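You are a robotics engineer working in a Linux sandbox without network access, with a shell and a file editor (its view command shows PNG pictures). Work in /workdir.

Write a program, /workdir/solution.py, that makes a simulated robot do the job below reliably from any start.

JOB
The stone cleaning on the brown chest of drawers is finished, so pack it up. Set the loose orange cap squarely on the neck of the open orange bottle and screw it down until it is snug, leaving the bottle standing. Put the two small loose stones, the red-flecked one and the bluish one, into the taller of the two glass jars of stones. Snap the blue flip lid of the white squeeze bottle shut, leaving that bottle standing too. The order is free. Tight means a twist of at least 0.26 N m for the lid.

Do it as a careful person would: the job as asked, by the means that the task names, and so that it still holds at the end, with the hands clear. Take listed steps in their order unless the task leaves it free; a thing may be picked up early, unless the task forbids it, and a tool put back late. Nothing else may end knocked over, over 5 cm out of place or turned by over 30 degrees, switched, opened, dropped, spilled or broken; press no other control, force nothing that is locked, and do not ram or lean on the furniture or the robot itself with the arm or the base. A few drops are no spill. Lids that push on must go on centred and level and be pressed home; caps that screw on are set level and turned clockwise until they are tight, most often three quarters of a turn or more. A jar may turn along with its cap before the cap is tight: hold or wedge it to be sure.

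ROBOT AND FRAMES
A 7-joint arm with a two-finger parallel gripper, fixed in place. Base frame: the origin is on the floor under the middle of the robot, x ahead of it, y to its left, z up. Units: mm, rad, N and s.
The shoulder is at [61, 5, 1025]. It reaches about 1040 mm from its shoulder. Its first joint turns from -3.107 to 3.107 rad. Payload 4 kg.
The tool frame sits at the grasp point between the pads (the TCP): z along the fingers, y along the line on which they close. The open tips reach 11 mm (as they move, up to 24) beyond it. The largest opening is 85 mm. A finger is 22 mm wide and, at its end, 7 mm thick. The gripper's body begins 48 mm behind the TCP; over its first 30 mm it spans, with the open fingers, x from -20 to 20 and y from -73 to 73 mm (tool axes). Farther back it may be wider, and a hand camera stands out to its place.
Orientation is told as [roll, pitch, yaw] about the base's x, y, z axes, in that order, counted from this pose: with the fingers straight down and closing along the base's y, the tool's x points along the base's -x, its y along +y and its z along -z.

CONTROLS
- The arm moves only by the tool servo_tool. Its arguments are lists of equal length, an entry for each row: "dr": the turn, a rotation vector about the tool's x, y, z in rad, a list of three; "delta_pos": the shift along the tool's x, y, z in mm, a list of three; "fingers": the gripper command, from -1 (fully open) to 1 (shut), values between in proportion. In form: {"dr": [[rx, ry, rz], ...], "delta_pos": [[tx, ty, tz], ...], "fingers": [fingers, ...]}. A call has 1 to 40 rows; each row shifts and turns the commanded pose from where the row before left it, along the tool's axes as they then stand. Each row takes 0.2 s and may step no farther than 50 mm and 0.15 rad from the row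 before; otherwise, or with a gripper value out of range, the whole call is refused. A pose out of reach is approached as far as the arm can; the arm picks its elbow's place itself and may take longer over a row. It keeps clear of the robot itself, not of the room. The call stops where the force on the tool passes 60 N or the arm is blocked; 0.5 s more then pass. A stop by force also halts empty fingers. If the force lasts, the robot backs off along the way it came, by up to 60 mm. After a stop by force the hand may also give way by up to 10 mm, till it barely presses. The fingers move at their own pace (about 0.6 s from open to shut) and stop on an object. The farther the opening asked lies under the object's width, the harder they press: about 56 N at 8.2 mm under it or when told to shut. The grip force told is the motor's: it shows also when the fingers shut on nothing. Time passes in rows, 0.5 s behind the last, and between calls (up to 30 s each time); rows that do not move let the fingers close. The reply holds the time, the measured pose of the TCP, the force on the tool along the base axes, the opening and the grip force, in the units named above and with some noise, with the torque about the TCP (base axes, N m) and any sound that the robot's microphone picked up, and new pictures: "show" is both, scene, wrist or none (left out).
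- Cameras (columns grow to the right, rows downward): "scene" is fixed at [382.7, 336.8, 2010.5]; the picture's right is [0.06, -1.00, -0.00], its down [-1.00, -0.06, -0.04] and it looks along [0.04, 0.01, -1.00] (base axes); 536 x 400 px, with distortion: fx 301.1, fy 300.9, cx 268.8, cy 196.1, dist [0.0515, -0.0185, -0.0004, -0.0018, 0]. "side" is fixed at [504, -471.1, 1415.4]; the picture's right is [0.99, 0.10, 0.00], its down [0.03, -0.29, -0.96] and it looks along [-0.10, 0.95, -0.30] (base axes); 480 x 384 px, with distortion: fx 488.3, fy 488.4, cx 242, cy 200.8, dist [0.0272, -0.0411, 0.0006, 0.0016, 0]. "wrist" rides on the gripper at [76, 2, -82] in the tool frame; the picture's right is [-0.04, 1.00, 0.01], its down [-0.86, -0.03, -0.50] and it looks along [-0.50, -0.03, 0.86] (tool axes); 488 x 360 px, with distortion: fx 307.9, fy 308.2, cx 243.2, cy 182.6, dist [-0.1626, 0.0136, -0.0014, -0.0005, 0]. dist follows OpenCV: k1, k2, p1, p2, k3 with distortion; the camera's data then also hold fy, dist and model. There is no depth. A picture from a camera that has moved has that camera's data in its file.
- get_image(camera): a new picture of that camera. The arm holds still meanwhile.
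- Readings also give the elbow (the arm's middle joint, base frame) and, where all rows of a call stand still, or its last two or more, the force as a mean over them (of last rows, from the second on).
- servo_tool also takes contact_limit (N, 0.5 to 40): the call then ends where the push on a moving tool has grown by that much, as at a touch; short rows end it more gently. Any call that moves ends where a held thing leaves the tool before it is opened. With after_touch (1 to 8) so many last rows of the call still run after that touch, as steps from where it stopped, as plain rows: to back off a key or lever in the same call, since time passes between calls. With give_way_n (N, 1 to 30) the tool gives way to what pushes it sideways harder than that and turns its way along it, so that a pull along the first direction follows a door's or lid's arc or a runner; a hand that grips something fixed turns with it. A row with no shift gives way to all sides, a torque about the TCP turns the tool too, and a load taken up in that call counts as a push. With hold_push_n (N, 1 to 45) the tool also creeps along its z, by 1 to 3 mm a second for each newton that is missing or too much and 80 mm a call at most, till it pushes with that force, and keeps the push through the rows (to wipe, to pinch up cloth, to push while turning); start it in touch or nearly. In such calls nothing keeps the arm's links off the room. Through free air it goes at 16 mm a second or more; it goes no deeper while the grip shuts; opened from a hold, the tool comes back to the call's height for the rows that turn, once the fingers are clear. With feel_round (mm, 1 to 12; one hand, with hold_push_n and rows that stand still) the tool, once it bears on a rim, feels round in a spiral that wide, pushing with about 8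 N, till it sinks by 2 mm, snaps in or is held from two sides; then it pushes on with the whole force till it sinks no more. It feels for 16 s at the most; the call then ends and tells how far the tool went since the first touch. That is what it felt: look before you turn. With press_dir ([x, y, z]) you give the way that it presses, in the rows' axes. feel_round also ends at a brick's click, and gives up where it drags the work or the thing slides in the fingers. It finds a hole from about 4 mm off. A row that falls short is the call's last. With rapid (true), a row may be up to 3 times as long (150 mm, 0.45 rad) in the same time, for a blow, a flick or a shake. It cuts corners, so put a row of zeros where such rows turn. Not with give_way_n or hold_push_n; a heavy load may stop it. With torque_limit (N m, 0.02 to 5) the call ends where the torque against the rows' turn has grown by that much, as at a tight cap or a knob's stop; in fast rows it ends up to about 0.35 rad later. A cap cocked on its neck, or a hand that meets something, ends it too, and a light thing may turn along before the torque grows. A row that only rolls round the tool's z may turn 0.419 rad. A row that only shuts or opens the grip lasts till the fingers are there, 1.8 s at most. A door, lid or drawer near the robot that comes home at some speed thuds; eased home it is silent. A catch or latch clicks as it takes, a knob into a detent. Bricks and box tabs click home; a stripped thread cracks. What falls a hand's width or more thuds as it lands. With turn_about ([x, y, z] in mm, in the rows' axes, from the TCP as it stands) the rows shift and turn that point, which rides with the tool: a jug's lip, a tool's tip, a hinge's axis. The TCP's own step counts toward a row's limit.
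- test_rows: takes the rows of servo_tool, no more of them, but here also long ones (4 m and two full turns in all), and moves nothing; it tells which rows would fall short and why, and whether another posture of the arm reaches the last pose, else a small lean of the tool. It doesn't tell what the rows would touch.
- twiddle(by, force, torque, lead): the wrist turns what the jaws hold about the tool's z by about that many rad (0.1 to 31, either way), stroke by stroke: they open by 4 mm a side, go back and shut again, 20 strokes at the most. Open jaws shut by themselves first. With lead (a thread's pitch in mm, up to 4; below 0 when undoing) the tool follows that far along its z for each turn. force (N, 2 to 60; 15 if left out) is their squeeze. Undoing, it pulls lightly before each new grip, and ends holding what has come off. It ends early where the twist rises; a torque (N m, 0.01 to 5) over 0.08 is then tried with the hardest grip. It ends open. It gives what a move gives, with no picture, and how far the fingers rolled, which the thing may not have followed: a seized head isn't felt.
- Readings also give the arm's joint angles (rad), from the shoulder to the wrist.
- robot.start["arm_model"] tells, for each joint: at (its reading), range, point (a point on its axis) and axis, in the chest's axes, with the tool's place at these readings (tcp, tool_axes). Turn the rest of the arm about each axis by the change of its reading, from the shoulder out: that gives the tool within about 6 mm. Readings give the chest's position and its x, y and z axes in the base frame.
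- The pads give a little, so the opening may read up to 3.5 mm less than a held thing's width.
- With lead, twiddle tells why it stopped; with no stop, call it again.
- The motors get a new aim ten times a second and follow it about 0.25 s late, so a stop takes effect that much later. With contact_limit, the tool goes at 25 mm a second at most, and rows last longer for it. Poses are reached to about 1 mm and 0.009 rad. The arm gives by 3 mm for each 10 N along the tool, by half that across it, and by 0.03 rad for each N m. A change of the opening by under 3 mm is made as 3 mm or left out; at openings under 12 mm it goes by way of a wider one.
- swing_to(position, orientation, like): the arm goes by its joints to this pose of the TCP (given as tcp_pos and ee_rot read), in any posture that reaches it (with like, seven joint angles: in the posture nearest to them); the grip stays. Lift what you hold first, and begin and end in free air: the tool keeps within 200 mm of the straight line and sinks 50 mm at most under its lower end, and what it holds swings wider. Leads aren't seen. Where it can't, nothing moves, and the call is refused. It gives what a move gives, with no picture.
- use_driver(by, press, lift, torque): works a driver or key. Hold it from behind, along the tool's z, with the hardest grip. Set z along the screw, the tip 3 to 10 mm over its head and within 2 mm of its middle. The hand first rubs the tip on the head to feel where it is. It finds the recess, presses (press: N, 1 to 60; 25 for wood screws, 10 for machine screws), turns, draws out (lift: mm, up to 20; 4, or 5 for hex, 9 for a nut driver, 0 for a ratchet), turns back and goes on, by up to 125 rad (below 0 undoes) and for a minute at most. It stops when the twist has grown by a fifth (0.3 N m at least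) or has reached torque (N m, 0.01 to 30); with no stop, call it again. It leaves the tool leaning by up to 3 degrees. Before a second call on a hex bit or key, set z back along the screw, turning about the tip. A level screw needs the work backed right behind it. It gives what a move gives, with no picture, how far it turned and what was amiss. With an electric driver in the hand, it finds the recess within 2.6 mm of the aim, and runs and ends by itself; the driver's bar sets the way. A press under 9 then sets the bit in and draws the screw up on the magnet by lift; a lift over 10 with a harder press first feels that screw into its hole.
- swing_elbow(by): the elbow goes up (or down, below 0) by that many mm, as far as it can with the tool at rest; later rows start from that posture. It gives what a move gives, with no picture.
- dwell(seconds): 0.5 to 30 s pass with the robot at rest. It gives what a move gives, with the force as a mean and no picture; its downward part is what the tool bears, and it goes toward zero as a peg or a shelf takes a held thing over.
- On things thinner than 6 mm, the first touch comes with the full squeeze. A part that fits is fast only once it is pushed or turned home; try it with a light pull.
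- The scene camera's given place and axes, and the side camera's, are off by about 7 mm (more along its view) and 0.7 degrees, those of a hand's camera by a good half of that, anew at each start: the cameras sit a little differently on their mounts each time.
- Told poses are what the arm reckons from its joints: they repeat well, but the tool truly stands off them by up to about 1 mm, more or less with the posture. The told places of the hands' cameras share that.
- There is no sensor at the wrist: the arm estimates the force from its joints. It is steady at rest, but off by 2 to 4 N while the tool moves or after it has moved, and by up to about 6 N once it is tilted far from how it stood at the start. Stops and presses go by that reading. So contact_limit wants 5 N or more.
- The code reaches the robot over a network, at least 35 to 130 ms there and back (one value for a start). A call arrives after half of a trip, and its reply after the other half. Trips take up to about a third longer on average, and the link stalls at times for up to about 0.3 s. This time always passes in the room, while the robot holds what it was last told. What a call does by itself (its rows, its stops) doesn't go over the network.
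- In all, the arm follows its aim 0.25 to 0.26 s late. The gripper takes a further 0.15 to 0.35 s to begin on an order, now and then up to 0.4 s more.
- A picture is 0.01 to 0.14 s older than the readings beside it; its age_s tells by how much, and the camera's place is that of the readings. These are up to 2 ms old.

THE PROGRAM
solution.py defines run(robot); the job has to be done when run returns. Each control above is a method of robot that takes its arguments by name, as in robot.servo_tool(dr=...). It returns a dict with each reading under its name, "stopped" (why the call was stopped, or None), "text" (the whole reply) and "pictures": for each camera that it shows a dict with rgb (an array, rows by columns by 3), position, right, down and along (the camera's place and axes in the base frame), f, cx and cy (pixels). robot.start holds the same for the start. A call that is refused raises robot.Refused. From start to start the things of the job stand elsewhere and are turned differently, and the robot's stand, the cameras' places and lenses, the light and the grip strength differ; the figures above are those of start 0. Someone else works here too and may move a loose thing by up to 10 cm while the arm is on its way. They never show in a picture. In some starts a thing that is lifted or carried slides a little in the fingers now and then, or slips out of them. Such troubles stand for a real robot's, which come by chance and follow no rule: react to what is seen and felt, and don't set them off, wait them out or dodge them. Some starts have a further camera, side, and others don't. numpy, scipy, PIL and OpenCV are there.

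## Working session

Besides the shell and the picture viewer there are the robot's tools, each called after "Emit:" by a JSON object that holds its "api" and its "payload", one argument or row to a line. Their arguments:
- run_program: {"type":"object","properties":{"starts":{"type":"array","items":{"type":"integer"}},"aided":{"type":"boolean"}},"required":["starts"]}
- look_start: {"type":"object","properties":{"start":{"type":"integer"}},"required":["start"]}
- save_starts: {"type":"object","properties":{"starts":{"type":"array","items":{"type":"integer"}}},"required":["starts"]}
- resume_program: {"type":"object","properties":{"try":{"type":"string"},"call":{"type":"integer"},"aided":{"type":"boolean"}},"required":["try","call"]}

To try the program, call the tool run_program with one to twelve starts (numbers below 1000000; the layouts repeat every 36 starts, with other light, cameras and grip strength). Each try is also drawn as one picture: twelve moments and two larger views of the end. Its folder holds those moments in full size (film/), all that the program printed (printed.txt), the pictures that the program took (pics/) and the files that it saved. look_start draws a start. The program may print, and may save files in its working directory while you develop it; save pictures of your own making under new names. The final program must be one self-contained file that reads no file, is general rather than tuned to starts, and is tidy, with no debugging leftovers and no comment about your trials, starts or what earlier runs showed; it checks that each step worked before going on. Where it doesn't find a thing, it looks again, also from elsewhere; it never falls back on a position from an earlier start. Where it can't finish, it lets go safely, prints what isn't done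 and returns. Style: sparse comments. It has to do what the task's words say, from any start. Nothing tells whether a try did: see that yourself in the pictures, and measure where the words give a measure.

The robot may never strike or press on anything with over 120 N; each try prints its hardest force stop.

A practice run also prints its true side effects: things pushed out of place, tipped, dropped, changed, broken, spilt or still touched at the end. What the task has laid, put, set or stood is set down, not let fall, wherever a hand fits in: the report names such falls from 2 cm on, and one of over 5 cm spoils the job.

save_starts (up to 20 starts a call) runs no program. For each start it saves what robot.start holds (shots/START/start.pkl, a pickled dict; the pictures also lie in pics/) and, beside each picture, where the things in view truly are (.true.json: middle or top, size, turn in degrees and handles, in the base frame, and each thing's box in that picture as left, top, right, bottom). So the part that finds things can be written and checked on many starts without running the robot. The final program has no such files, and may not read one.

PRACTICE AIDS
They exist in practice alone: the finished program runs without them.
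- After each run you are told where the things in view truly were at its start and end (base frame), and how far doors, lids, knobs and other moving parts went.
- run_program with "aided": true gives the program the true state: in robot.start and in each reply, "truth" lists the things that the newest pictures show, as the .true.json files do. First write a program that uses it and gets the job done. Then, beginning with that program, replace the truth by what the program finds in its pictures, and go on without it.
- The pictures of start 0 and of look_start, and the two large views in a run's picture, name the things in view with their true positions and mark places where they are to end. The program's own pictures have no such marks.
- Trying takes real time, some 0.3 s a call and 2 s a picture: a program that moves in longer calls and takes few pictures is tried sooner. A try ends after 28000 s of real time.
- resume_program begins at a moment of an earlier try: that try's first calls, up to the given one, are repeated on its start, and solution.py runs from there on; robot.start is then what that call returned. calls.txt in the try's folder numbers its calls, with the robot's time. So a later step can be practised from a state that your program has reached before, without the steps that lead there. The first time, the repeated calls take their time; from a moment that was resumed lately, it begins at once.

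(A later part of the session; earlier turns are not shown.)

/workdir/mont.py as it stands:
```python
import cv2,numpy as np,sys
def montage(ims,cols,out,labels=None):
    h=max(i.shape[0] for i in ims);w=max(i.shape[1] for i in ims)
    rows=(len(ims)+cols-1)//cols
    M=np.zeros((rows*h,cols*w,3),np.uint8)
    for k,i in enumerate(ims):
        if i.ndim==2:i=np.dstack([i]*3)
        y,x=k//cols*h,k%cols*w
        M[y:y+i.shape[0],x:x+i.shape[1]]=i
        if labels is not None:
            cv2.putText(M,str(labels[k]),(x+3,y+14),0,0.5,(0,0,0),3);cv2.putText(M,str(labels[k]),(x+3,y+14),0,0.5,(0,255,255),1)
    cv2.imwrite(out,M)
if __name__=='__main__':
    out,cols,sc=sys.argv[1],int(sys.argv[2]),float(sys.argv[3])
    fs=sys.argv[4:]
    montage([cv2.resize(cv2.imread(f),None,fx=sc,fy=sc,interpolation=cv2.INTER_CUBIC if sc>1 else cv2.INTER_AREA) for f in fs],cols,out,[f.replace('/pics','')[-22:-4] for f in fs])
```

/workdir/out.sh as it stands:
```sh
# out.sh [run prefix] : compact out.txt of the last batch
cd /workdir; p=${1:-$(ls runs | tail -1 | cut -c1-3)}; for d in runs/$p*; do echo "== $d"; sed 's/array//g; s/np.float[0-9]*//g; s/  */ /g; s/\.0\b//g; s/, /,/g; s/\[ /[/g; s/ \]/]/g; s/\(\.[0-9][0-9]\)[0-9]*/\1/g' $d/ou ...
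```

Emit:
{"api": "run_program", "payload": {
  "starts": [4,6,9,13],
  "aided": true
}}

```text
start 4: the program ran to its end; ended at 495 s after 269 calls; force stops 0; side effects: none; picture: runs/022_start4/film.png
truly, at the start (base frame, mm): cleaner bottle middle [387.0, 639.0, 995.0], turned 158.0 degrees; jasper stone middle [421.0, 458.0, 873.0], turned 108.0 degrees; tall jar middle [534.0, 467.0, 988.0], turned -167.0 degrees; sodalite stone middle [507.0, 573.0, 873.0], turned -5.0 degrees; cream cleanser flip lid middle [454.0, 56.0, 1096.0], turned to 145.3 degrees (shut 0.0, open 150.0); cream cleanser middle [457.0, 99.0, 974.0], turned 176.0 degrees; field stone middle [514.0, 287.0, 971.0], turned 82.0 degrees; baseball glove middle [505.0, -98.0, 947.0], turned 176.0 degrees; field stone middle [512.0, 287.0, 941.0], turned -145.0 degrees; short jar middle [511.0, 288.0, 953.0], turned -166.0 degrees; model car middle [628.0, 87.0, 874.0], turned 176.0 degrees; field stone middle [509.0, 289.0, 911.0], turned 34.0 degrees; field stone middle [511.0, 290.0, 881.0], turned -140.0 degrees; lid middle [397.0, 293.0, 875.0], turned 173.0 degrees; mounted sketch middle [703.0, 328.0, 1032.0], turned -93.0 degrees; field stone middle [535.0, 469.0, 1031.0], turned -45.0 degrees
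truly, at the end (base frame, mm): cleaner bottle middle [407.0, 649.0, 995.0], turned 160.0 degrees; jasper stone middle [552.0, 426.0, 880.0], turned -178.0 degrees; tall jar middle [534.0, 467.0, 988.0], turned -167.0 degrees; sodalite stone middle [485.0, 459.0, 1002.0], turned -103.0 degrees; cream cleanser flip lid middle [457.0, 99.0, 1091.0], turned to -0.0 degrees (shut 0.0, open 150.0); cream cleanser middle [457.0, 99.0, 974.0], turned 176.0 degrees; field stone middle [514.0, 287.0, 971.0], turned 82.0 degrees; field stone middle [512.0, 287.0, 941.0], turned -145.0 degrees; short jar middle [511.0, 288.0, 953.0], turned -166.0 degrees; baseball glove middle [505.0, -98.0, 947.0], turned 176.0 degrees; field stone middle [509.0, 289.0, 911.0], turned 34.0 degrees; field stone middle [511.0, 290.0, 881.0], turned -140.0 degrees; model car middle [628.0, 87.0, 874.0], turned 176.0 degrees; mounted sketch middle [703.0, 328.0, 1032.0], turned -93.0 degrees; field stone middle [536.0, 469.0, 1031.0], turned -45.0 degrees; field stone middle [533.0, 464.0, 1001.0], turned -9.0 degrees
truly, parts that move: cream cleanser flip lid turns from 0 (shut) to 150 (open) degrees: 145.3 at the start, 0 to 145.3 on the way, -0 at the end; corner chest top drawer slides from 0 (shut) to 322 (open) mm: 0 at the start, 0 to 0 on the way, 0 at the end

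start 6: the program ran to its end; ended at 403 s after 202 calls; force stops 0; side effects: none; picture: runs/022_start6/film.png
truly, at the start (base frame, mm): cleaner bottle middle [498.0, 279.0, 881.0], turned -125.0 degrees; jasper stone middle [370.0, 329.0, 773.0], turned 179.0 degrees; tall jar middle [401.0, 460.0, 875.0], turned -96.0 degrees; sodalite stone middle [259.0, 413.0, 773.0], turned 125.0 degrees; cream cleanser flip lid middle [802.0, 388.0, 995.0], turned to 102.6 degrees (shut 0.0, open 150.0)
truly, at the end (base frame, mm): cleaner bottle middle [495.0, 282.0, 881.0], turned -126.0 degrees; jasper stone middle [441.0, 464.0, 777.0], turned 93.0 degrees; tall jar middle [401.0, 460.0, 875.0], turned -96.0 degrees; sodalite stone middle [402.0, 455.0, 937.0], turned -41.0 degrees; cream cleanser flip lid middle [773.0, 388.0, 979.0], turned to -0.0 degrees (shut 0.0, open 150.0); cream cleanser middle [774.0, 388.0, 869.0], turned -91.0 degrees; field stone middle [607.0, 416.0, 860.0], turned 151.0 degrees; lid middle [495.0, 282.0, 991.0], turned -123.0 degrees; field stone middle [606.0, 415.0, 833.0], turned -76.0 degrees; short jar middle [604.0, 415.0, 844.0], turned -98.0 degrees; field stone middle [603.0, 413.0, 807.0], turned 102.0 degrees; mounted sketch middle [554.0, 562.0, 917.0], turned 0.0 degrees; field stone middle [603.0, 415.0, 780.0], turned -71.0 degrees; baseball glove middle [947.0, 439.0, 836.0], turned -91.0 degrees; model car middle [780.0, 541.0, 777.0], turned -91.0 degrees; field stone middle [399.0, 461.0, 913.0], turned 26.0 degrees
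truly, parts that move: cream cleanser flip lid turns from 0 (shut) to 150 (open) degrees: 102.6 at the start, -0 to 102.6 on the way, -0 at the end; corner chest top drawer slides from 0 (shut) to 286 (open) mm: 0 at the start, 0 to 0 on the way, 0 at the end; piano key c eight slides from 0 (shut) to 10 (open) mm: -0 at the start, -0 to -0 on the way, -0 at the end

start 9: the program ran to its end; ended at 888 s after 463 calls; force stops 0; side effects: none; picture: runs/022_start9/film.png
truly, at the start (base frame, mm): cleaner bottle middle [309.0, 334.0, 885.0], turned -26.0 degrees; jasper stone middle [375.0, 216.0, 777.0], turned -155.0 degrees; tall jar middle [458.0, 313.0, 879.0], turned 168.0 degrees; sodalite stone middle [423.0, 418.0, 777.0], turned 80.0 degrees; cream cleanser flip lid middle [416.0, -66.0, 991.0], turned to 103.9 degrees (shut 0.0, open 150.0); field stone middle [459.0, 315.0, 917.0], turned -70.0 degrees; field stone middle [455.0, 311.0, 890.0], turned -35.0 degrees; field stone middle [460.0, 313.0, 864.0], turned -122.0 degrees; field stone middle [453.0, 314.0, 837.0], turned 176.0 degrees; field stone middle [425.0, 99.0, 864.0], turned 12.0 degrees; field stone middle [457.0, 312.0, 811.0], turned 164.0 degrees
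truly, at the end (base frame, mm): cleaner bottle middle [315.0, 326.0, 885.0], turned -31.0 degrees; jasper stone middle [422.0, 294.0, 843.0], turned -85.0 degrees; tall jar middle [458.0, 313.0, 879.0], turned 168.0 degrees; sodalite stone middle [495.0, 328.0, 784.0], turned -91.0 degrees; cream cleanser flip lid middle [417.0, -37.0, 976.0], turned to -0.0 degrees (shut 0.0, open 150.0); cream cleanser middle [417.0, -38.0, 869.0], turned 179.0 degrees; baseball glove middle [467.0, -209.0, 844.0], turned 179.0 degrees; field stone middle [425.0, 99.0, 864.0], turned 12.0 degrees; field stone middle [425.0, 100.0, 837.0], turned 145.0 degrees; short jar middle [426.0, 101.0, 848.0], turned 124.0 degrees; model car middle [568.0, -41.0, 778.0], turned 179.0 degrees; field stone middle [426.0, 103.0, 811.0], turned -36.0 degrees; mounted sketch middle [587.0, 160.0, 914.0], turned -90.0 degrees; field stone middle [427.0, 101.0, 784.0], turned 150.0 degrees
truly, parts that move: cream cleanser flip lid turns from 0 (shut) to 150 (open) degrees: 103.9 at the start, -0 to 103.9 on the way, -0 at the end; corner chest top drawer slides from 0 (shut) to 284 (open) mm: 0 at the start, 0 to 0 on the way, 0 at the end; piano key c eight slides from 0 (shut) to 9 (open) mm: -0 at the start, -0 to -0 on the way, -0 at the end
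bluish stone: it slipped out of the fingers
bluish stone: it was not found
bluish stone: it was not found
bluish stone: it was not found
bluish stone: it was not found
bluish stone: it was not found
bluish stone: NOT done

start 13: the program ran to its end; ended at 422 s after 202 calls; force stops 0; side effects: none; picture: runs/022_start13/film.png
truly, at the start (base frame, mm): cleaner bottle middle [314.0, -204.0, 870.0], turned 19.0 degrees; jasper stone middle [346.0, 55.0, 763.0], turned -86.0 degrees; tall jar middle [465.0, -63.0, 864.0], turned -178.0 degrees; sodalite stone middle [573.0, 12.0, 762.0], turned -159.0 degrees; cream cleanser flip lid middle [421.0, -466.0, 956.0], turned to 113.1 degrees (shut 0.0, open 150.0); field stone middle [466.0, -62.0, 902.0], turned -57.0 degrees; field stone middle [463.0, -66.0, 875.0], turned -21.0 degrees; field stone middle [468.0, -63.0, 849.0], turned -108.0 degrees; sock rabbit middle [559.0, 119.0, 875.0], turned -166.0 degrees; field stone middle [460.0, -64.0, 822.0], turned -170.0 degrees; wooden urn middle [376.0, 149.0, 840.0], turned -172.0 degrees; field stone middle [465.0, -64.0, 796.0], turned 178.0 degrees; field stone middle [466.0, -64.0, 769.0], turned 44.0 degrees
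truly, at the end (base frame, mm): cleaner bottle middle [312.0, -207.0, 870.0], turned 22.0 degrees; jasper stone middle [455.0, -49.0, 925.0], turned 34.0 degrees; tall jar middle [465.0, -63.0, 864.0], turned -178.0 degrees; sodalite stone middle [472.0, -69.0, 925.0], turned 56.0 degrees; cream cleanser flip lid middle [421.0, -437.0, 944.0], turned to -0.0 degrees (shut 0.0, open 150.0); cream cleanser middle [421.0, -437.0, 846.0], turned -179.0 degrees; field stone middle [465.0, -332.0, 849.0], turned 15.0 degrees; field stone middle [464.0, -330.0, 822.0], turned 148.0 degrees; lid middle [312.0, -207.0, 979.0], turned 160.0 degrees; short jar middle [466.0, -329.0, 833.0], turned 127.0 degrees; field stone middle [465.0, -327.0, 796.0], turned -33.0 degrees; baseball glove middle [477.0, -607.0, 827.0], turned -179.0 degrees; field stone middle [467.0, -329.0, 769.0], turned 153.0 degrees; model car middle [573.0, -437.0, 766.0], turned -179.0 degrees; mounted sketch middle [592.0, -220.0, 889.0], turned -78.0 degrees; field stone middle [466.0, -62.0, 902.0], turned -57.0 degrees
truly, parts that move: cream cleanser flip lid turns from 0 (shut) to 150 (open) degrees: 113.1 at the start, -0 to 113.1 on the way, -0 at the end; piano key c eight slides from 0 (shut) to 9 (open) mm: -0 at the start, -0 to -0 on the way, -0 at the end; piano key a sharp seven slides from 0 (shut) to 9 (open) mm: -0 at the start, -0 to -0 on the way, -0 at the end; piano key b seven slides from 0 (shut) to 9 (open) mm: -0 at the start, -0 to -0 on the way, -0 at the end; corner chest top drawer slides from 0 (shut) to 284 (open) mm: 0 at the start, 0 to 0 on the way, 0 at the end
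```

```bash
cd /workdir && sh out.sh 022
```

```text
== runs/022_start13
# [0.34,0.29,0.17,0.12,0.1,0.07]
# [0.64,0.36,0.07]
# [0.75,0.25]
# urn [0.35,0.58,0.36]
# [0.92,0.18]
# [0.76,0.21]
# [0.92,0.18]
@ z 0.5 [479. 195.] {red: 0,blu: 2,ora: 0,fli: 22,tal: 1}
# mouth 0.85
@ err orange b [-0.73 -0.53]
# cap [1.37 0.33 -0. -0.42] 0.70
@ err orange c [-0.24 -0.21]
# plan 55.75 [2.97 -0.35 0. 0. 6.] 17.5 [-1.02 0.65 0. 2.04 -0.92 0.33 -1.44]
# give 0
# cap [0.36 -0.01 0. -0.5] 0.77
@ err orange c [0.12 -0.22]
# width 37.2
# slid 0.5
# mouth close 0 [-0.09 -0.58] 0.92
# slid 1
# seat [0. 0.] [0.64 0.85 -2.29]
@ bottle [314,-204,870] 19 0 cap [314,-204,982] 66 0
# lags 19 3 1 3 22 -23 -3 5.39
# tw 51:10 45:25 -6:13 sunk 1.6 G 32.7
@ bottle [312,-207,870] 22 0 cap [312,-207,979] 160 0
# stone 0.93
@ err red-flec [-0.07 -0.47]
# plan 47 [4.63 -0.32 0. 0. 4.] 22.4 [-0.16 0.55 0. 2.4 -0.98 0.39 -0.55]
# give 0
# stone 0.9
@ err red-flec [0.09 -1.65]
# width 26.8
# drop 0,54.85
# jar 0.32
# rim -1.04 26.8
@ JAR k0.99 [-12. 1. 10.] to [[-12.,1.,10.]] stack [0,1,0,1,-3,0,2,2,0,-2,-5,0,2,-1,0,1,0,0]
# stone 1
@ err bluish s [-0.8 -1.4]
# plan 47 [5.06 -0.08 0. 0. 4.] 1.6 [-0.03 0.81 0. 1.57 -0.1 0.8 -1.12]
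# plan 38 [2.44 0.16 -0.1 5. 2.2] 5.2 [-0.09 0.84 0. 1.51 -0.23 0.88 2.68]
# give 0
# stone 0.99
@ err bluish s [-0.48 -1.34]
# width 29.5
# drop 0,36.91
# jar 0.29
# rim 0.46 29.5
@ JAR k0.99 [9. 2. 10.] to [[-17.,-0.,10.],[9.,2.,10.]] stack [0,1,0,1,-3,0,2,2,0,-2,-5,0,2,-1,0,1,0,0]
# lid [421.14 -437.24 941.2 17.57 -1.56 1.97] 0.95
# flap 0 30.51 14
# lid close [0.52 0.96] 0.60
# press [0. 0. 0.] [0. 0. 0.] [-2.6 -0.2 0.7] click
@ lid -0 [421,-437,846] -179 0
orange cap: done
red-flecked stone: done
bluish stone: done
flip lid: done
== runs/022_start4
# [0.34,0.34,0.15,0.11,0.01,-0.27]
# [0.56,0.53,0.25]
# [0.81,0.28]
# urn [0.32,0.55,0.36]
# [0.83,0.1]
# [0.75,0.18]
# [0.95,0.11]
@ z 0 [514. 220.] {red: 0,blu: 2,ora: 1,fli: 41,tal: 0}
# mouth 0.76
@ err orange b [-0.28 0.36]
# cap [1.92 -3.27 0. 0.01] 0.65
@ err orange c [-0.16 0.67]
# plan 59.97 [5.24 0.55 0. 0. 6.] 22.6 [1.05 0.67 0. 1.58 0.5 1.23 -2.35]
# give 0
# cap [0.03 -0.63 0. -0.45] 0.77
@ err orange c [-0.13 0.04]
# width 42
# slid -2
# mouth close 40 [0.11 0.34] 0.80
# slid -1.75
# slid -1.75
# slid -1.75
# slid -2.25
# slid -1.5
# slid -1.5
# seat [-0.55 -0.95] [0.79 0.3 -3.12]
@ bottle [386,641,995] 159 0 cap [386,641,1122] -29 0
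# lags 18 5 10 17 -16 9 5.09
# tw 26:-4 26:3 0:-12 -4:-6 sunk 0 G 59
@ bottle [407,649,995] 160 0 cap [407,649,1119] 62 0
# stone 0.87
@ err red-flec [0.13 3.2]
# plan 52 [2.79 -0.4 0. 0. 4.] 28.3 [1.12 0.75 0. 1.34 0.46 1.06 1.44]
# give 0
# stone 0.99
@ err red-flec [1.4 1.28]
# width 34
# drop 0.2,81.40
# jar 0.27
# rim 7.19 33.2
@ JAR k1.12 [42. -16. -166.] to [[42.,-16.,-166.]] stack [-1,2,0,1,-4,0,1,2,0,-3,-6,0,1,-2,0,1,0,0]
# stone 1
@ err bluish s [1.41 1.7]
# plan 52 [1.13 0.08 -0.1 5. 2.2] -0.4 [0.95 1.12 0. 0.49 0.08 1.44 0.18]
# plan 43 [1.13 0.08 -0.1 5. 2.2] -0.2 [0.95 1.12 0. 0.49 0.08 1.44 0.18]
# plan 43 [1.13 0.16 -0.1 -5. 2.2] 1.3 [0.94 1.05 0. 0.64 0.07 1.27 0.17]
# plan 43 [1.13 0.08 -0.1 0. 2.2] 2.2 [0.95 1.14 0. 0.43 0.08 1.47 0.18]
# give 2
# stone 1
@ err bluish s [1.07 0.58]
# width 34
# drop 0.30,86.17
# jar 0.27
# rim 6.10 34
@ JAR k1.12 [-29. -40. -44.] to [[42.,-16.,-166.],[-29.,-40.,-44.]] stack [0,3,0,1,-3,0,1,2,0,-3,-6,0,1,-2,0,1,0,0]
# lid [456.82 99. 1087.03 20.92 -1.64 2.51] 0.82
# flap 0 18.65 14
# lid close [-0.04 0.09] 0.83
# press [-0.1 0.5 -3.1] [-0.15 -0.43 -12.] [-0.3 1.2 15.3] click
@ lid -0 [457,99,974] 176 0
orange cap: done
red-flecked stone: done
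bluish stone: done
flip lid: done
== runs/022_start6
# [0.34,0.34,0.13,0.12,0.12,-0.03]
# [0.66,0.51,0.33]
# [0.79,0.29]
# urn [0.35,0.62,0.1]
# [0.95,0.13]
# [0.91,0.24]
# [0.87,0.12]
@ z 1.25 [480. 194.] {red: 1,blu: 1,ora: 0,fli: 25,tal: 1}
# mouth 0.88
@ err orange b [-0.4 -0.52]
# cap [3.7 1.7 0. -0.06] 0.76
@ err orange c [-0.7 -0.84]
# plan 55.70 [5.72 0. 0. 0. 6.] 18.1 [0.49 1.02 0. 1.02 -0. 1.1 -1.06]
# give 0
# cap [1.17 -0.37 -0. -0.51] 0.83
@ err orange c [0.47 -1.21]
# width 37.6
# slid -1
# mouth close 20 [0.14 0.35] 0.91
# slid 0
# seat [0. 0.] [0.4 -0.78 -0.72]
@ bottle [498,278,881] -125 0 cap [498,278,994] 149 0
# lags 19 -5 -1 3 19 -25 -3 5.39
# tw 49:-11 48:7 -4:-17 sunk 3.1 G 66.4
@ bottle [495,282,881] -126 0 cap [495,282,991] -123 0
# stone 0.98
@ err red-flec [-0.12 0.41]
# plan 48 [3.67 0. 0. 0. 4.] 26.9 [0.82 0.68 0. 1.82 0. 0.64 2.85]
# give 0
# stone 0.98
@ err red-flec [-1.5 0.07]
# width 23.9
# drop 0,38.14
# jar 0.28
# rim 1.21 23.9
@ JAR k1.00 [38. -14. -150.] to [[38.,-14.,-150.]] stack [-1,2,0,-1,-4,0,0,2,0,-2,-4,0,0,-1,0,1,0,0]
# stone 1
@ err bluish s [-1.6 -0.18]
# plan 48 [6.02 -0.64 0.15 0. 1.3] 0.5 [0.71 0.85 0. 1.72 -0.76 0.99 -0.46]
# plan 39 [2.97 0.56 -0.15 5. 1.3] 2.9 [0.75 0.82 0. 1.7 -0.67 0.96 2.66]
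# give 0
# stone 1
@ err bluish s [-1.52 0.37]
# width 22.5
# drop 0,31.42
# jar 0.27
# rim -0.50 22.5
@ JAR k1.00 [-1. -5. 10.] to [[38.,-14.,-150.],[-1.,-5.,10.]] stack [-1,2,0,0,-3,0,0,2,0,-2,-4,0,0,-1,0,1,0,0]
# lid [772.46 387.52 975.81 19.77 -0.02 1.81] 0.97
# flap 0.6 23.28 14
# lid close [0.21 -0.23] 0.97
# press [0. 0. 0.] [0. 0. 0.] [-0.2 0.5 3.4] click
@ lid -0 [774,388,869] -91 0
orange cap: done
red-flecked stone: done
bluish stone: done
flip lid: done
== runs/022_start9
# [0.32,0.27,0.18,0.14,-0,-0.05]
# [0.68,0.1,0.06]
# [0.81,0.12]
# urn [0.41,0.4,0.26]
# [0.8,0.26]
# [0.63,0.23]
# [0.93,0.12]
@ z 3.5 [479. 193.] {red: 3,blu: 1,ora: 0,fli: 27,tal: 0}
# mouth 0.83
@ err orange b [0.4 -0.43]
# cap [2.87 -4.23 0. -0.44] 0.74
@ err orange c [-0.02 0.54]
# plan 55.76 [2.18 -0.15 0. 0. 6.] 25.1 [0.59 0.43 0. 2.42 0.48 0.33 1.13]
# give 0
# cap [-1.36 1.28 0. -0.87] 0.87
@ err orange c [-1.38 1.82]
# width 37.2
# slid 2.75
# mouth close 20 [0.35 0.18] 0.91
# slid 4.5
# slid -4.75
# slid 4.25
# slid -4.25
# slid -12
# seat [-1.1 0.] [-0.03 0.11 16.52]
@ bottle [310,334,885] -26 0 cap [312,338,1007] -86 22
# lags 16 -36 -26 0 4.19
# tw 50:-2 50:3 51:-3 51:-6 51:-2 50:7 50:7 50:-4 51:5 50:14 51:5 53:9 51:15 52:14 50:13 50:4 51:-5 53:0 50:-2 48:8 50:17 52:2 51:-8 50:22 50:5 49:30 0:10 sunk -2.9 G 81.3
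@ bottle [315,326,885] -31 0 cap [315,326,994] 25 0
# stone 0.83
@ err red-flec [-0.24 -0.19]
# plan 48 [4.1 0. 0. 0. 4.] 13 [0.6 0.56 0. 2.06 -0. 0.52 -2.78]
# give 0
# stone 0.95
@ err red-flec [-1.96 -1.95]
# width 23.6
# drop 0,31.52
# jar 0.30
# rim -4.39 23.6
@ JAR k0.99 [1. 6. 10.] to [[1.,6.,10.]] stack [-2,2,0,1,-4,0,1,2,0,-3,-4,0,1,-1,0,1,0,0]
# stone 1
@ err bluish s [-0.1 0.24]
# plan 48 [2.53 0. 0. 0. 4.] -0.4 [0.86 0.83 0. 1.43 0. 0.88 1.67]
# plan 39 [2.62 0.08 0. 0. 4.] 0.4 [0.81 0.84 0. 1.41 -0.1 0.91 1.87]
# plan 39 [0.44 0.64 -0.15 5. 1.3] 5.7 [1.16 0.75 0. 1.97 1.55 0.53 -2.21]
# give 1
# stone 0.97
@ err bluish s [-0.5 0.13]
# width 28
# drop 0,33.09
# jar 0.20
bluish stone: it slipped out of the fingers
# [0.32,0.28,0.16,0.09,0.07,-0.15]
# [0.18,0.03,0.05]
# [0.83,0.05]
# urn [0.45,0.47,0.21]
# [0.11,0.1]
# [0.26,0.26]
# [0.09,0.09]
@ z 3.5 [479. 193.] {ora: 16,fli: 27,tal: 1}
bluish stone: it was not found
# [0.31,0.26,0.15,0.11,0.05,0.02]
# [0.19,0.04,0.02]
# [0.81,0.21]
# urn [0.39,0.62,0.11]
# [0.13,0.09]
# [0.25,0.18]
# [0.11,0.06]
@ z 3.5 [479. 193.] {ora: 5,fli: 27,tal: 0}
bluish stone: it was not found
# [0.33,0.28,0.16,0.14,0.07,0.01]
# [0.23,0.04,0.03]
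# [0.8,0.15]
# urn [0.34,0.62,0.14]
# [0.14,0.11]
# [0.34,0.18]
# [0.12,0.06]
@ z 3.5 [479. 193.] {ora: 4,fli: 27,tal: 0}
# lid [416.36 -38.02 972.53 19.42 -1.61 1.78] 0.97
# flap 0 37.29 14
# lid close [-0.26 -0.07] 0.91
# press [0. 0. 0.] [0. 0. 0.] [-1. 0.7 1.1] click
@ lid -0 [417,-38,869] 179 0
bluish stone: it was not found
# [0.32,0.29,0.17,0.16,0.09,0.08]
# [0.18,0.03,0.05]
# [0.85,0.05]
# urn [0.46,0.47,0.18]
# [0.1,0.1]
# [0.23,0.22]
# [0.09,0.08]
@ z 3.5 [479. 193.] {ora: 16,fli: 1,tal: 1}
bluish stone: it was not found
# [0.32,0.25,0.15,0.12,0.09,0.03]
# [0.19,0.04,0.02]
# [0.84,0.18]
# urn [0.4,0.57,0.1]
# [0.14,0.11]
# [0.2,0.19]
# [0.09,0.07]
@ z 3.5 [479. 193.] {ora: 4,fli: 1,tal: 0}
bluish stone: it was not found
orange cap: done
red-flecked stone: done
bluish stone: NOT done
flip lid: done
```

```bash
cd /workdir && cat t21.py t39.py t40.py t24.py lib.py; python3 t24.py 022; python3 t39.py runs/022_start9 | head -40
```

```text
from lib import *
import re
np.set_printoptions(precision=2)
def show(d,tag,a=0,b=None):
    L=pickle.load(open('runs/'+d+'/log.pkl','rb'))
    R=[(i,)+l for i,l in enumerate(L) if l[1].startswith(tag) and 'tcp_pos' in l[3]]
    for i,n,t,k,o in R[a:b]:
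        txt=[l for l in o['text'].split('\n') if not re.match(r'(time|tcp_pos|ee_rot|ft_force|moment|grip_width|gripper_force|joint angles|elbow|chest|mean force)',l) and l.strip()]
        print(i,n[:5],len(k.get('dr',[])),{a:b for a,b in k.items() if a in('contact_limit','show')},np.array(o['tcp_pos']),np.array(o['ft_force']).round(),np.array(o['joint angles']),o['grip_width'],' '.join(txt)[:260])
if __name__=='__main__':
    show(sys.argv[1],sys.argv[2],int(sys.argv[3]),int(sys.argv[4]) if len(sys.argv)>4 else None)
from lib import *
np.set_printoptions(precision=1)
for s in sys.argv[1:]:
    L=pickle.load(open(f'runs/{s}/log.pkl','rb')); T={}; k0=0; print(s)
    for i,(n,tag,k,o) in enumerate(L):
        for t in o.get('truth') or []: T[t['name']]=t
        if k.get('contact_limit')==6 and tag==CAP:
            if i>k0+8:
                p0=np.array(o['tcp_pos']); print('\n',i,'cap',T['lid']['centre'],T['lid']['tilt'],'bot',T['cleaner bottle']['centre'],p0,len(k['dr']),end=': '); c=0
            k0=i; c+=1
            if c<9: print(np.array(o['tcp_pos'])-p0,o['ft_force'][2],'' if o['stopped'] else 'NOSTOP',end=' ')
            elif c%10==0: print(c,end=' ')
from lib import *
def show(d,name,a,b):
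    L=pickle.load(open('runs/'+d+'/log.pkl','rb'))
    for i,(n,tag,k,o) in list(enumerate(L))[a:b]:
        if 'tcp_pos' not in o: continue
        t=[t for t in o.get('truth') or [] if t['name']==name]; A=Rotation.from_euler("xyz", o["ee_rot"]).as_matrix() @ DOWN
        print(i,'%.0f'%o['time'],n[:2],len(k.get('dr',[])),k.get('contact_limit',''),np.array(o['tcp_pos']),'F',o['ft_force'][2],'w',o['grip_width'],o['gripper_force'],*([((np.array(t[0]['centre'])-o['tcp_pos'])@A).round(),t[0]['tilt']] if t else []),(o['stopped'] or '')[8:40])
if __name__=='__main__':
    show(sys.argv[1],sys.argv[2],int(sys.argv[3]),int(sys.argv[4]))
from lib import *
for d in sum([runs(a) for a in sys.argv[1:]],[]):
    L=pickle.load(open(d+'/log.pkl','rb')); S=[]; r0=None; b0=None; tot=0
    for n,tag,k,o in L:
        T={t['name']:t for t in o.get('truth') or []}
        if 'tcp_pos' in o: last=o
        if tag==CAP and 'lid' in T and 'cleaner bottle' in T and norm(np.subtract(T['lid']['centre'],T['cleaner bottle']['centre'])[:2])<4 and T['lid']['foot_top_z'][0]<T['cleaner bottle']['foot_top_z'][1]-5:
            r=T['cleaner bottle']['yaw']-T['lid']['yaw']; b=T['cleaner bottle']['yaw']
            if r0 is None: r0,b0=r,b
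            tot+=(r-r0+180)%360-180; r0=r
            S.append('%d/%d(F%d,M%d)'%(tot,(b0-b+180)%360-180,last['ft_force'][2],100*last['moment'][2])); lid=T['lid']
    if S: print(d[-9:],*[s for s,p in zip(S[1:],S) if s.split("(")[0]!=p.split("(")[0]][-9:])
import pickle,glob,sys,time,os
for f in sorted(glob.glob('/workdir/src/[0-9]*.py')): exec(compile(open(f).read(),f,'exec'))
from mont import montage
np.set_printoptions(precision=1,suppress=True,linewidth=200)
def load(d):
    L=pickle.load(open(d+'/log.pkl','rb'))
    class R: start=L[0][3]
    arm=Arm(R); V=[]; T={}; S=[]
    for n,tag,k,o in L:
        if 'tcp_pos' in o: arm.read(o)
        for t in o.get('truth') or []: T[t['name']]=t
        for c,p in o['pictures'].items():
            v=View(p); v.width=arm.width; v.tag=tag; v.T=dict(T); v.pose=arm.pose
            if c=='wrist': v.mask_fingers(*arm.pose,arm.width); V.append(v)
            if c=='scene': S.append(v)
    return arm,V,S,T
def runs(p): return sorted(glob.glob(f'/workdir/runs/{p}*'),key=lambda d:(d.split('_start')[0],int(d.split('start')[-1])))
def bgr(v): return v.rgb[...,::-1].copy()
def draw(im,v,P,c=(0,255,0),sc=1,off=(0,0)):
    for p in v.project(np.reshape(P,(-1,3))): cv2.circle(im,tuple(np.round((p-off+.5)*sc-.5).astype(int)),0 if sc<2 else 1,c,-1)
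def loadc(d):
    arm,V,S,T=load(d)
    f=d+'/mount.npy'; f='/workdir/cache/'+d.split('/')[-1]+'.npy'; os.makedirs('/workdir/cache',exist_ok=True)
    if not os.path.exists(f):
        c=Calibration()
        for v in V[1:30]: c.add(v)
        c.solve(); np.save(f,c.mount)
    m=np.load(f)
    for v in V: v.correct(m); v.usable[:]=True; v.mask_fingers(*v.pose,v.width)
    return arm,V,S,T
def prep(d):
    arm,V,S,T=loadc(d); z0=T['tall jar']['foot_top_z'][0]
    top=rough_top(S[0],arm.shoulder)
    top=Top(S[0].on_level(S[0].project(top.grid(10.).reshape(-1,3)),z0),z0,arm.shoulder)
    sv=[v for v in V if v.tag in('first','survey')]
    for v in V: classify(v,top)
    top=exact_top(sv,top,arm.shoulder)
    return arm,V,sv,T,top
def tbox(t,g=0,k=1):
    s=np.array(t['size'])/2*k+g
    return np.array(t['centre'])+box_points([(-a,a) for a in s],30)@rot(UP*np.radians(t['yaw'])).T
def scene(d):
    arm,V,sv,T,top=prep(d); f='cache/S3'+d.split('/')[-1]
    if not os.path.exists(f):
        S=Scene(sv,top); pickle.dump({k:v for k,v in S.__dict__.items() if k!='views'},open(f,'wb'))
    S=Scene.__new__(Scene); S.__dict__=pickle.load(open(f,'rb')); S.views=sv
    j=Job.__new__(Job); j.arm=arm; j.top=top; j.scene=S; j.done=[]; j.first_drop=None
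    return j,V,T
22_start4 242/4(F11,M11) 255/8(F10,M8) 266/14(F10,M28) 266/-26(F-9,M6) 269/-13(F26,M6) 269/-7(F0,M-10) 269/-1(F-3,M-9) 270/-2(F-5,M-5) 269/-1(F0,M6)
22_start6 239/0(F9,M-3) 257/0(F10,M7) 270/4(F12,M19) 271/20(F12,M22) 271/-22(F-7,M-18) 270/-22(F49,M-12) 271/-6(F48,M8) 271/0(F-3,M-11) 271/1(F2,M-14)
22_start9 101/-38(F1,M11) 102/-39(F6,M10) 119/-39(F52,M14) 125/-39(F0,M3) 124/-39(F13,M4) 125/-39(F36,M13) 148/-39(F0,M-3) 173/-41(F6,M-11) 230/-6(F0,M0)
2_start13 223/1(F10,M9) 240/1(F11,M3) 257/1(F11,M17) 270/5(F11,M13) 271/22(F9,M24) 270/23(F-9,M10) 270/-22(F-9,M-1) 270/-9(F45,M25) 270/-3(F-5,M14)Traceback (most recent call last):
  File "/workdir/t39.py", line 4, in <module>
    L=pickle.load(open(f'runs/{s}/log.pkl','rb')); T={}; k0=0; print(s)
                  ~~~~^^^^^^^^^^^^^^^^^^^^^^^^^^
FileNotFoundError: [Errno 2] No such file or directory: 'runs/runs/022_start9/log.pkl'
```

```bash
cd /workdir && python3 t40.py 022_start9 lid 50 100; echo; python3 t40.py 022_start4 lid 128 175
```

```text
50 123 se 1  [ 359.2  128.  1071.4] F 0.4 w 85.2 0.1 [-36.  14. 295.] 0 
51 125 se 6  [ 356.    68.8 1024.2] F -0.1 w 85.2 0.0 [-23.  15. 251.] 0 
52 126 se 1  [ 356.1   68.9 1024.1] F -0.1 w 85.2 0.0 [-23.  15. 251.] 0 
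53 129 se 1  [ 356.1   68.9 1024.2] F -0.3 w 56.0 0.1 [-23.  15. 251.] 0 
54 132 se 10  [ 315.6  112.1 1096.9] F -0.8 w 56.4 0.0 [ 50.  48. 310.] 0 
55 143 se 22 9 [307.9 110.5 836.6] F 0.9 w 56.4 0.0 [ 7.  0. 57.] 0 
56 144 se 1  [307.9 110.6 836.7] F 1.1 w 56.0 0.1 [ 7.  0. 57.] 0 
57 146 se 7 7 [306.9 112.  800.3] F -0.6 w 56.4 0.2 [-0.  0. 22.] 0 
58 147 se 1  [306.9 111.9 800.5] F -0.4 w 43.2 0.1 [-0.  0. 22.] 0 
59 149 se 2  [306.9 111.9 800.6] F 0.1 w 37.2 82.0 [-0.  0. 22.] 0 
60 154 se 25  [ 314.6  111.9 1097.1] F 0.0 w 37.2 81.8 [-1.  0. 19.] 10 
61 158 se 14  [ 307.9  332.6 1093.2] F 0.8 w 37.2 81.3 [-2.  0. 19.] 1 
62 160 se 3 9 [ 308.1  332.5 1052.9] F 1.6 w 37.2 81.4 [-2.  0. 19.] 1 
63 161 se 1  [ 308.1  332.5 1052.8] F 1.9 w 37.2 81.9 [-2.  0. 19.] 1 
64 162 se 1 9 [ 308.1  332.5 1052.8] F 1.5 w 37.2 81.2 [-2.  0. 19.] 1 
65 163 se 1  [ 308.1  332.6 1052.8] F 1.6 w 37.2 81.8 [-2.  0. 19.] 1 
66 164 se 1 9 [ 322.3  346.5 1053. ] F -0.1 w 37.2 81.6 [-1.  1. 19.] 1 
67 165 se 1  [ 322.1  346.5 1053.2] F 0.0 w 37.2 81.5 [-2.  0. 20.] 1 
68 167 se 1 9 [ 308.3  333.2 1052.1] F 0.4 w 37.2 82.0 [-1.  0. 19.] 1 
69 168 se 4 9 [ 309.   333.4 1035.6] F -0.3 w 37.2 81.8 [-2.  0. 19.] 1 
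70 170 se 20 6 [ 309.2  333.6 1032.4] F 0.8 w 37.2 81.6 [-2.  0. 19.] 1 in row 6: the force on the tool 
71 171 se 1  [ 309.2  333.6 1032.4] F 0.3 w 37.2 81.8 [-2.  0. 19.] 1 
72 172 se 1  [ 309.2  333.5 1036.9] F -1.4 w 37.2 81.5 [-2.  0. 19.] 1 
73 172 se 1  [ 309.2  333.5 1036.4] F -1.4 w 37.2 81.2 [-2.  0. 19.] 1 
74 173 se 1 9 [ 310.1  333.7 1032.4] F -0.4 w 37.2 81.6 [-2.  0. 19.] 1 
75 175 se 20 6 [ 310.2  333.7 1032.4] F -0.9 w 37.2 82.2 [-1.  0. 20.] 1 in row 3: the force on the tool 
76 176 se 1  [ 310.2  333.8 1032.3] F -0.7 w 37.2 81.5 [-1.  0. 20.] 1 
77 176 se 1  [ 310.1  333.5 1036.7] F -1.5 w 37.2 81.5 [-2.  0. 19.] 1 
78 177 se 1  [ 310.1  333.6 1036.2] F -1.4 w 37.2 81.9 [-2.  0. 19.] 1 
79 178 se 1 9 [ 309.3  333.6 1036.5] F -1.2 w 37.2 81.9 [-2.  1. 19.] 2 
80 180 se 20 6 [ 309.2  333.9 1032.4] F 0.1 w 37.2 81.3 [-1.  0. 20.] 2 in row 5: the force on the tool 
81 181 se 1  [ 309.2  333.9 1032.4] F -0.5 w 37.2 81.5 [-1.  0. 20.] 2 
82 181 se 1  [ 309.1  333.7 1036.3] F -1.2 w 37.2 81.7 [-2.  0. 20.] 2 
83 182 se 1  [ 309.1  333.6 1036.2] F -1.0 w 37.2 81.7 [-2.  0. 20.] 2 
84 183 se 1 9 [ 308.9  334.7 1032.5] F -1.6 w 37.2 81.4 [-2.  0. 19.] 1 
85 185 se 20 6 [ 309.1  334.6 1032.2] F -1.1 w 37.2 82.1 [-2.  0. 19.] 1 in row 4: the force on the tool 
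86 186 se 1  [ 309.1  334.6 1032.2] F -1.3 w 37.2 81.2 [-2.  0. 19.] 1 
87 186 se 1  [ 309.1  334.4 1036.8] F -2.7 w 37.2 81.7 [-2.  0. 19.] 1 
88 187 se 1  [ 309.1  334.4 1036.3] F -2.6 w 37.2 81.4 [-2.  0. 20.] 1 
89 188 se 1 9 [ 307.7  332.7 1037.3] F -2.1 w 37.2 81.9 [-1.  1. 20.] 1 
90 190 se 20 6 [ 307.7  333.1 1032.2] F 0.8 w 37.2 81.1 [-2.  0. 19.] 1 in row 5: the force on the tool 
91 190 se 1  [ 307.7  333.1 1032.2] F 0.6 w 37.2 81.4 [-2.  0. 19.] 1 
92 192 se 1  [ 307.7  333.1 1032.2] F 0.3 w 52.4 0.1 [-2.  1. 26.] 23 
93 193 se 1  [ 308.   333.1 1022.4] F -0.2 w 52.4 0.1 [-3.  1. 16.] 23 
94 194 se 2  [ 308.3  333.6 1023.7] F 2.5 w 38.0 79.2 [-3.  1. 17.] 22 
96 195 se 2  [ 308.3  333.6 1023.7] F 9.3 w 38.0 78.8 [-3.  1. 17.] 22 
97 197 se 3  [ 308.5  334.9 1023.4] F 8.8 w 37.6 76.6 [-3.  1. 17.] 22 
98 197 se 1  [ 308.5  334.9 1023.5] F 8.6 w 37.6 77.1 [-3.  1. 17.] 22 
99 198 se 1  [ 308.5  334.6 1023.8] F -1.4 w 37.6 76.4 [-3.  0. 17.] 22 

128 229 se 7  [ 388.   635.2 1142.1] F -0.4 w 56.8 0.1 [-6. -1. 21.] 0 
129 230 se 2  [ 388.   635.5 1142. ] F 1.8 w 42.4 58.8 [-5. -0. 21.] 0 
130 231 se 2  [ 387.5  635.1 1141.9] F 5.2 w 42.4 58.8 [-6.  0. 21.] 0 
131 232 se 1  [ 387.5  635.1 1141.8] F 7.4 w 42.4 58.4 [-6.  0. 21.] 0 
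132 233 se 1  [ 387.6  635.  1141.8] F 7.6 w 42.4 59.0 [-6.  0. 21.] 0 
133 233 se 1  [ 387.6  635.  1141.8] F 9.3 w 42.4 58.3 [-6.  0. 21.] 0 
134 234 se 3  [ 386.   635.8 1141.5] F 9.8 w 42.4 59.2 [-6.  0. 21.] 0 
135 235 se 1  [ 386.   635.8 1141.5] F 9.4 w 42.4 58.6 [-6.  0. 21.] 0 
136 236 se 3  [ 384.6  636.5 1141.4] F 10.2 w 42.4 58.6 [-6.  1. 22.] 0 
137 237 se 1  [ 384.5  636.6 1141.3] F 10.0 w 42.4 58.9 [-6. -0. 22.] 0 
138 239 se 3  [ 383.8  638.  1141.3] F 11.3 w 42.4 58.5 [-6. -0. 22.] 0 
139 239 se 1  [ 383.8  638.3 1141.3] F 9.9 w 42.4 58.8 [-6.  0. 21.] 1 
140 240 se 2  [ 384.3  639.1 1141.5] F 1.3 w 42.4 58.8 [-6.  0. 22.] 1 
141 242 se 1  [ 385.6  639.1 1141.5] F -0.2 w 57.6 0.1 [-10.  -0.  19.] 0 
142 244 se 7  [ 389.9  637.6 1140.1] F 0.3 w 57.6 0.0 [-7. -2. 19.] 0 
143 246 se 2  [ 389.6  637.9 1140.6] F 0.1 w 42.0 57.8 [-7.  0. 20.] 1 
144 246 se 2  [ 388.6  637.7 1140.5] F 4.1 w 42.0 58.1 [-7.  0. 20.] 0 
145 247 se 1  [ 388.9  637.4 1140.5] F 7.7 w 42.0 57.7 [-7. -0. 20.] 0 
146 248 se 1  [ 388.7  638.  1140.5] F 8.6 w 42.0 57.6 [-7.  0. 20.] 0 
147 249 se 3  [ 387.6  638.8 1140.3] F 5.5 w 42.0 58.1 [-7. -0. 19.] 0 
148 250 se 1  [ 387.4  638.9 1140.3] F 8.1 w 42.0 58.1 [-7.  0. 19.] 0 
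149 251 se 1  [ 387.4  638.8 1140.2] F 8.9 w 42.0 58.4 [-7.  0. 19.] 0 
150 252 se 3  [ 387.   638.6 1140.2] F 6.7 w 42.0 57.7 [-7. -0. 20.] 1 
151 253 se 1  [ 387.   638.5 1140.2] F 6.4 w 42.0 58.2 [-7. -0. 20.] 1 
152 254 se 1  [ 386.8  638.8 1140.2] F 8.5 w 42.0 58.4 [-7.  0. 20.] 0 
153 255 se 3  [ 386.5  639.5 1140.2] F 9.3 w 42.0 58.1 [-7. -0. 19.] 1 
154 256 se 1  [ 386.4  639.7 1140.2] F 11.1 w 42.0 58.0 [-7. -0. 19.] 1 
155 257 se 2  [ 388.1  640.6 1140.3] F 0.1 w 42.0 57.9 [-7. -0. 20.] 1 
156 258 se 1  [ 388.2  640.4 1140.3] F -1.1 w 57.6 0.1 [-10.  -2.  18.] 0 
157 260 se 7  [ 392.5  639.1 1141.5] F 1.9 w 57.6 0.0 [-9. -5. 21.] 0 
158 262 se 2  [ 391.7  639.2 1141.5] F 1.5 w 42.4 58.5 [-8. -0. 20.] 1 
159 263 se 2  [ 390.7  639.  1141.6] F 6.0 w 42.4 58.2 [-8. -0. 20.] 1 
160 264 se 1  [ 391.3  638.7 1141.6] F 7.1 w 42.4 58.5 [-8.  0. 21.] 1 
161 264 se 1  [ 391.   639.  1141.5] F 7.9 w 42.4 58.9 [-8.  1. 20.] 1 
162 265 se 1  [ 391.5  639.  1141.6] F 11.8 w 42.4 58.4 [-8.  0. 20.] 1 
163 266 se 3  [ 390.6  639.3 1141.2] F 11.1 w 42.4 58.5 [-8. -0. 20.] 1 
164 267 se 1  [ 390.6  639.4 1141.2] F 10.9 w 42.4 58.6 [-8. -0. 20.] 1 
165 269 se 3  [ 389.6  640.3 1141.1] F 11.1 w 42.4 58.9 [-8. -0. 20.] 1 
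166 270 se 1  [ 389.8  640.5 1141.1] F 10.8 w 42.4 59.2 [-8. -0. 20.] 1 
167 271 se 3  [ 389.5  642.  1141.2] F 10.1 w 42.4 58.6 [-8. -0. 20.] 1 
168 272 se 1  [ 389.7  641.9 1141.2] F 9.7 w 42.4 59.1 [-8. -0. 20.] 1 
169 273 se 2  [ 391.6  643.6 1141.4] F 2.0 w 42.4 58.0 [-8.  0. 20.] 1 
170 274 se 1  [ 391.6  643.2 1140.7] F -0.8 w 56.8 0.1 [-11.  -4.  19.] 0 
171 276 se 7  [ 396.5  642.4 1139.5] F 1.0 w 57.2 0.6 [-7. -8. 20.] 0 
172 278 se 2  [ 396.3  642.2 1141.5] F 3.6 w 42.4 58.6 [-5. -0. 22.] 2 
173 279 se 2  [ 395.8  642.4 1141.3] F 6.1 w 42.4 59.2 [-6.  0. 22.] 1 
174 280 se 1  [ 395.6  642.4 1141.3] F 7.4 w 42.4 58.1 [-6. -1. 22.] 1 
```

```bash
cd /workdir && python3 t40.py 022_start4 lid 175 205; python3 t40.py 022_start4 lid 56 122 | cut -c1-100 | awk 'NR<16 || NR>40'; cat runs/022_start4/printed.txt | tail -3
```

```text
175 280 se 1  [ 395.9  641.3 1141.2] F 9.2 w 42.4 58.3 [-6.  0. 22.] 1 
176 282 se 3  [ 394.3  641.9 1141.2] F 10.0 w 42.4 58.7 [-5. -0. 22.] 1 
177 282 se 1  [ 394.1  642.  1141.1] F 9.2 w 42.4 58.3 [-5. -0. 22.] 1 
178 283 se 1  [ 395.4  643.5 1141.2] F 2.4 w 42.4 58.6 [-6. -0. 21.] 1 
179 285 se 1  [ 396.2  643.5 1142. ] F -1.6 w 57.2 0.4 [-7. -7. 22.] 0 
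180 287 se 7  [ 392.3  646.3 1139.4] F -0.8 w 57.2 0.1 [-11.  -4.  17.] 0 
181 290 se 2  [ 392.7  646.1 1139.4] F 2.1 w 42.0 58.8 [-10.  -0.  18.] 1 
182 291 se 2  [ 397.5  647.2 1140.8] F -10.0 w 42.0 58.6 [-10.  -0.  17.] 0 
183 294 se 10  [ 398.6  645.  1145.7] F -9.7 w 42.0 58.4 [-9.  0. 17.] 0 
184 296 se 5  [ 398.4  645.  1139. ] F -6.6 w 42.0 58.5 [-9.  0. 18.] 0 
185 296 se 1  [ 398.4  644.4 1139.1] F -6.4 w 42.0 58.5 [-10.  -0.  17.] 0 
186 297 se 2  [ 397.7  644.7 1138.9] F -0.1 w 42.0 58.2 [-10.   0.  17.] 0 
187 298 se 2  [ 397.8  643.8 1138.9] F 4.7 w 42.0 58.9 [-9. -0. 18.] 0 
188 299 se 2  [ 397.8  643.9 1138.9] F 9.0 w 42.0 58.7 [-10.  -0.  17.] 0 
189 300 se 2  [ 397.5  644.2 1138.8] F 12.2 w 42.4 58.8 [-10.   0.  17.] 0 
190 301 se 2  [ 397.3  644.6 1138.8] F 16.0 w 42.0 59.0 [-10.   1.  17.] 0 
191 302 se 2  [ 397.3  644.5 1138.7] F 19.7 w 42.0 58.9 [-10.   1.  17.] 0 
192 303 se 2  [ 397.6  644.3 1138.7] F 23.2 w 42.0 59.2 [-10.   0.  17.] 0 
193 304 se 2  [ 398.1  644.4 1138.9] F 26.3 w 42.0 58.8 [-10.  -0.  17.] 0 
194 305 se 3  [ 401.5  646.1 1139. ] F 26.4 w 42.0 58.5 [-10.   0.  17.] 1 
195 307 se 1  [ 403.8  646.2 1138.8] F 0.0 w 42.4 58.3 [-10.   0.  17.] 1 in row 1: the arm was blocked; t
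196 308 se 1  [ 403.6  645.8 1138.8] F -3.5 w 42.4 58.8 [-10.   0.  17.] 1 
197 308 se 1  [ 403.2  646.5 1139. ] F -5.1 w 42.4 59.0 [-10.  -0.  17.] 1 
198 311 se 7  [ 402.4  648.  1139.1] F 0.2 w 56.8 0.1 [-8.  2. 19.] 0 
199 312 se 3  [ 402.7  647.8 1139.2] F 0.1 w 56.8 0.1 [-8.  2. 19.] 0 
200 314 se 5  [ 401.7  646.9 1214.9] F 0.0 w 56.8 0.1 [-52.   3.  81.] 0 
202 316 se 1  [ 401.8  646.9 1214.9] F 0.2 w 84.8 0.1 [-52.   3.  81.] 0 
203 318 se 8  [ 381.   485.2 1211.7] F 0.2 w 84.8 0.0 [ 108. -115.  106.] 0 
204 320 sw 0  [ 382.2  484.9 1211.4] F -0.3 w 84.8 0.1 [ 107. -116.  106.] 0 
56 137 se 2  [393.7 298.  892.9] F 0.2 w 42.0 58.3 [-3.  0. 19.] 0 
57 142 se 21  [ 393.5  297.5 1209.4] F -0.3 w 42.0 58.6 [-3. -0. 18.] 3 
58 148 se 27  [ 385.4  632.7 1217.3] F -2.4 w 42.0 58.5 [-3.  1. 18.] 5 
59 150 sw 0  [ 386.2  633.5 1217.3] F -0.6 w 42.0 57.9 [-4. -0. 18.] 4 
60 152 se 5 9 [ 387.5  633.5 1176.1] F -1.5 w 42.0 58.4 [-4.  0. 17.] 2 
61 153 se 1  [ 387.5  633.6 1176.2] F -1.3 w 42.0 58.2 [-4.  0. 18.] 2 
62 154 se 1 9 [ 387.5  633.5 1176.3] F -1.4 w 42.0 58.2 [-4.  0. 18.] 2 
63 155 se 1  [ 387.5  633.6 1176.2] F -1.4 w 42.0 58.3 [-4.  0. 18.] 2 
64 156 se 1 9 [ 389.6  613.4 1177.5] F -1.7 w 42.0 58.0 [-3.  0. 18.] 2 
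65 157 se 1  [ 389.7  613.7 1176.3] F -1.0 w 42.0 58.4 [-4.  0. 18.] 2 
66 158 se 1 9 [ 392.8  594.1 1176.6] F -0.5 w 42.0 57.9 [-4. -0. 17.] 2 
67 159 se 1  [ 392.6  594.4 1176.1] F -0.7 w 42.0 58.5 [-4.  0. 18.] 2 
68 162 se 2 9 [ 387.   633.2 1177. ] F -1.7 w 42.0 58.4 [-4.  1. 17.] 2 
69 163 se 3 9 [ 387.2  633.3 1163.6] F -1.7 w 42.0 58.1 [-4.  1. 17.] 2 
70 165 se 20 6 [ 387.1  633.3 1158.2] F -0.8 w 42.0 57.7 [-4.  1. 18.] 2 in row 7: the force on the 
96 193 se 1  [ 387.7  633.1 1139.4] F 0.5 w 42.0 58.7 [-4.  0. 18.] 1 
97 194 se 1  [ 387.4  633.7 1139.1] F -0.7 w 57.6 0.0 [-3. -0. 18.] 0 
98 195 se 1  [ 387.3  633.7 1139.4] F -0.7 w 57.6 0.1 [-3. -0. 19.] 0 
99 197 se 2  [ 387.   633.5 1139.5] F -0.9 w 42.0 58.9 [-3.  0. 19.] 0 
101 198 se 2  [ 387.   633.4 1139.5] F 3.5 w 42.0 59.1 [-3. -0. 19.] 0 
102 198 se 1  [ 386.9  633.4 1139.4] F 6.4 w 42.0 58.7 [-3.  0. 19.] 0 
103 199 se 1  [ 386.9  633.4 1139.3] F 8.1 w 42.0 58.7 [-3. -0. 19.] 0 
104 201 se 3  [ 385.4  633.8 1139.2] F 5.7 w 42.0 59.0 [-3.  0. 18.] 0 
105 201 se 1  [ 385.1  633.8 1139.2] F 5.8 w 42.0 58.9 [-3.  1. 19.] 0 
106 202 se 1  [ 385.2  633.9 1139.2] F 7.8 w 42.0 58.7 [-3.  1. 18.] 0 
107 203 se 1  [ 385.   633.6 1139.1] F 8.4 w 42.0 58.8 [-3. -0. 18.] 0 
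108 204 se 3  [ 383.5  634.4 1138.9] F 10.8 w 42.0 59.0 [-3.  0. 18.] 0 
109 205 se 1  [ 383.6  634.5 1138.9] F 10.8 w 42.0 59.1 [-3.  0. 18.] 0 
110 206 se 3  [ 382.   635.4 1139. ] F 12.4 w 42.0 59.1 [-3. -0. 18.] 0 
111 207 se 1  [ 382.   635.4 1139. ] F 12.1 w 42.0 58.5 [-3. -0. 18.] 0 
112 209 se 2  [ 383.   635.8 1139.1] F -1.8 w 42.0 59.4 [-3.  0. 18.] 1 
113 211 se 1  [ 381.9  636.2 1139. ] F 0.3 w 57.6 0.2 [-4. -0. 19.] 0 
114 213 se 7  [ 387.5  634.6 1142.8] F -1.5 w 57.6 0.1 [-6. -1. 22.] 0 
115 215 se 2  [ 387.   634.6 1142. ] F -1.8 w 42.0 58.6 [-5. -0. 21.] 0 
116 216 se 2  [ 386.9  634.4 1142. ] F 2.5 w 42.0 58.0 [-5. -0. 21.] 0 
117 217 se 2  [ 387.   634.5 1142. ] F 6.6 w 42.0 58.2 [-5. -0. 21.] 0 
118 217 se 1  [ 386.9  634.3 1141.9] F 8.1 w 42.0 58.2 [-5. -0. 21.] 0 
119 219 se 3  [ 385.1  634.4 1141.7] F 7.9 w 42.0 59.0 [-5. -0. 21.] 0 
120 219 se 1  [ 385.1  634.4 1141.7] F 7.6 w 42.0 59.1 [-5. -0. 21.] 0 
121 220 se 1  [ 385.1  634.5 1141.7] F 9.6 w 42.0 58.3 [-5. -0. 21.] 0 
```

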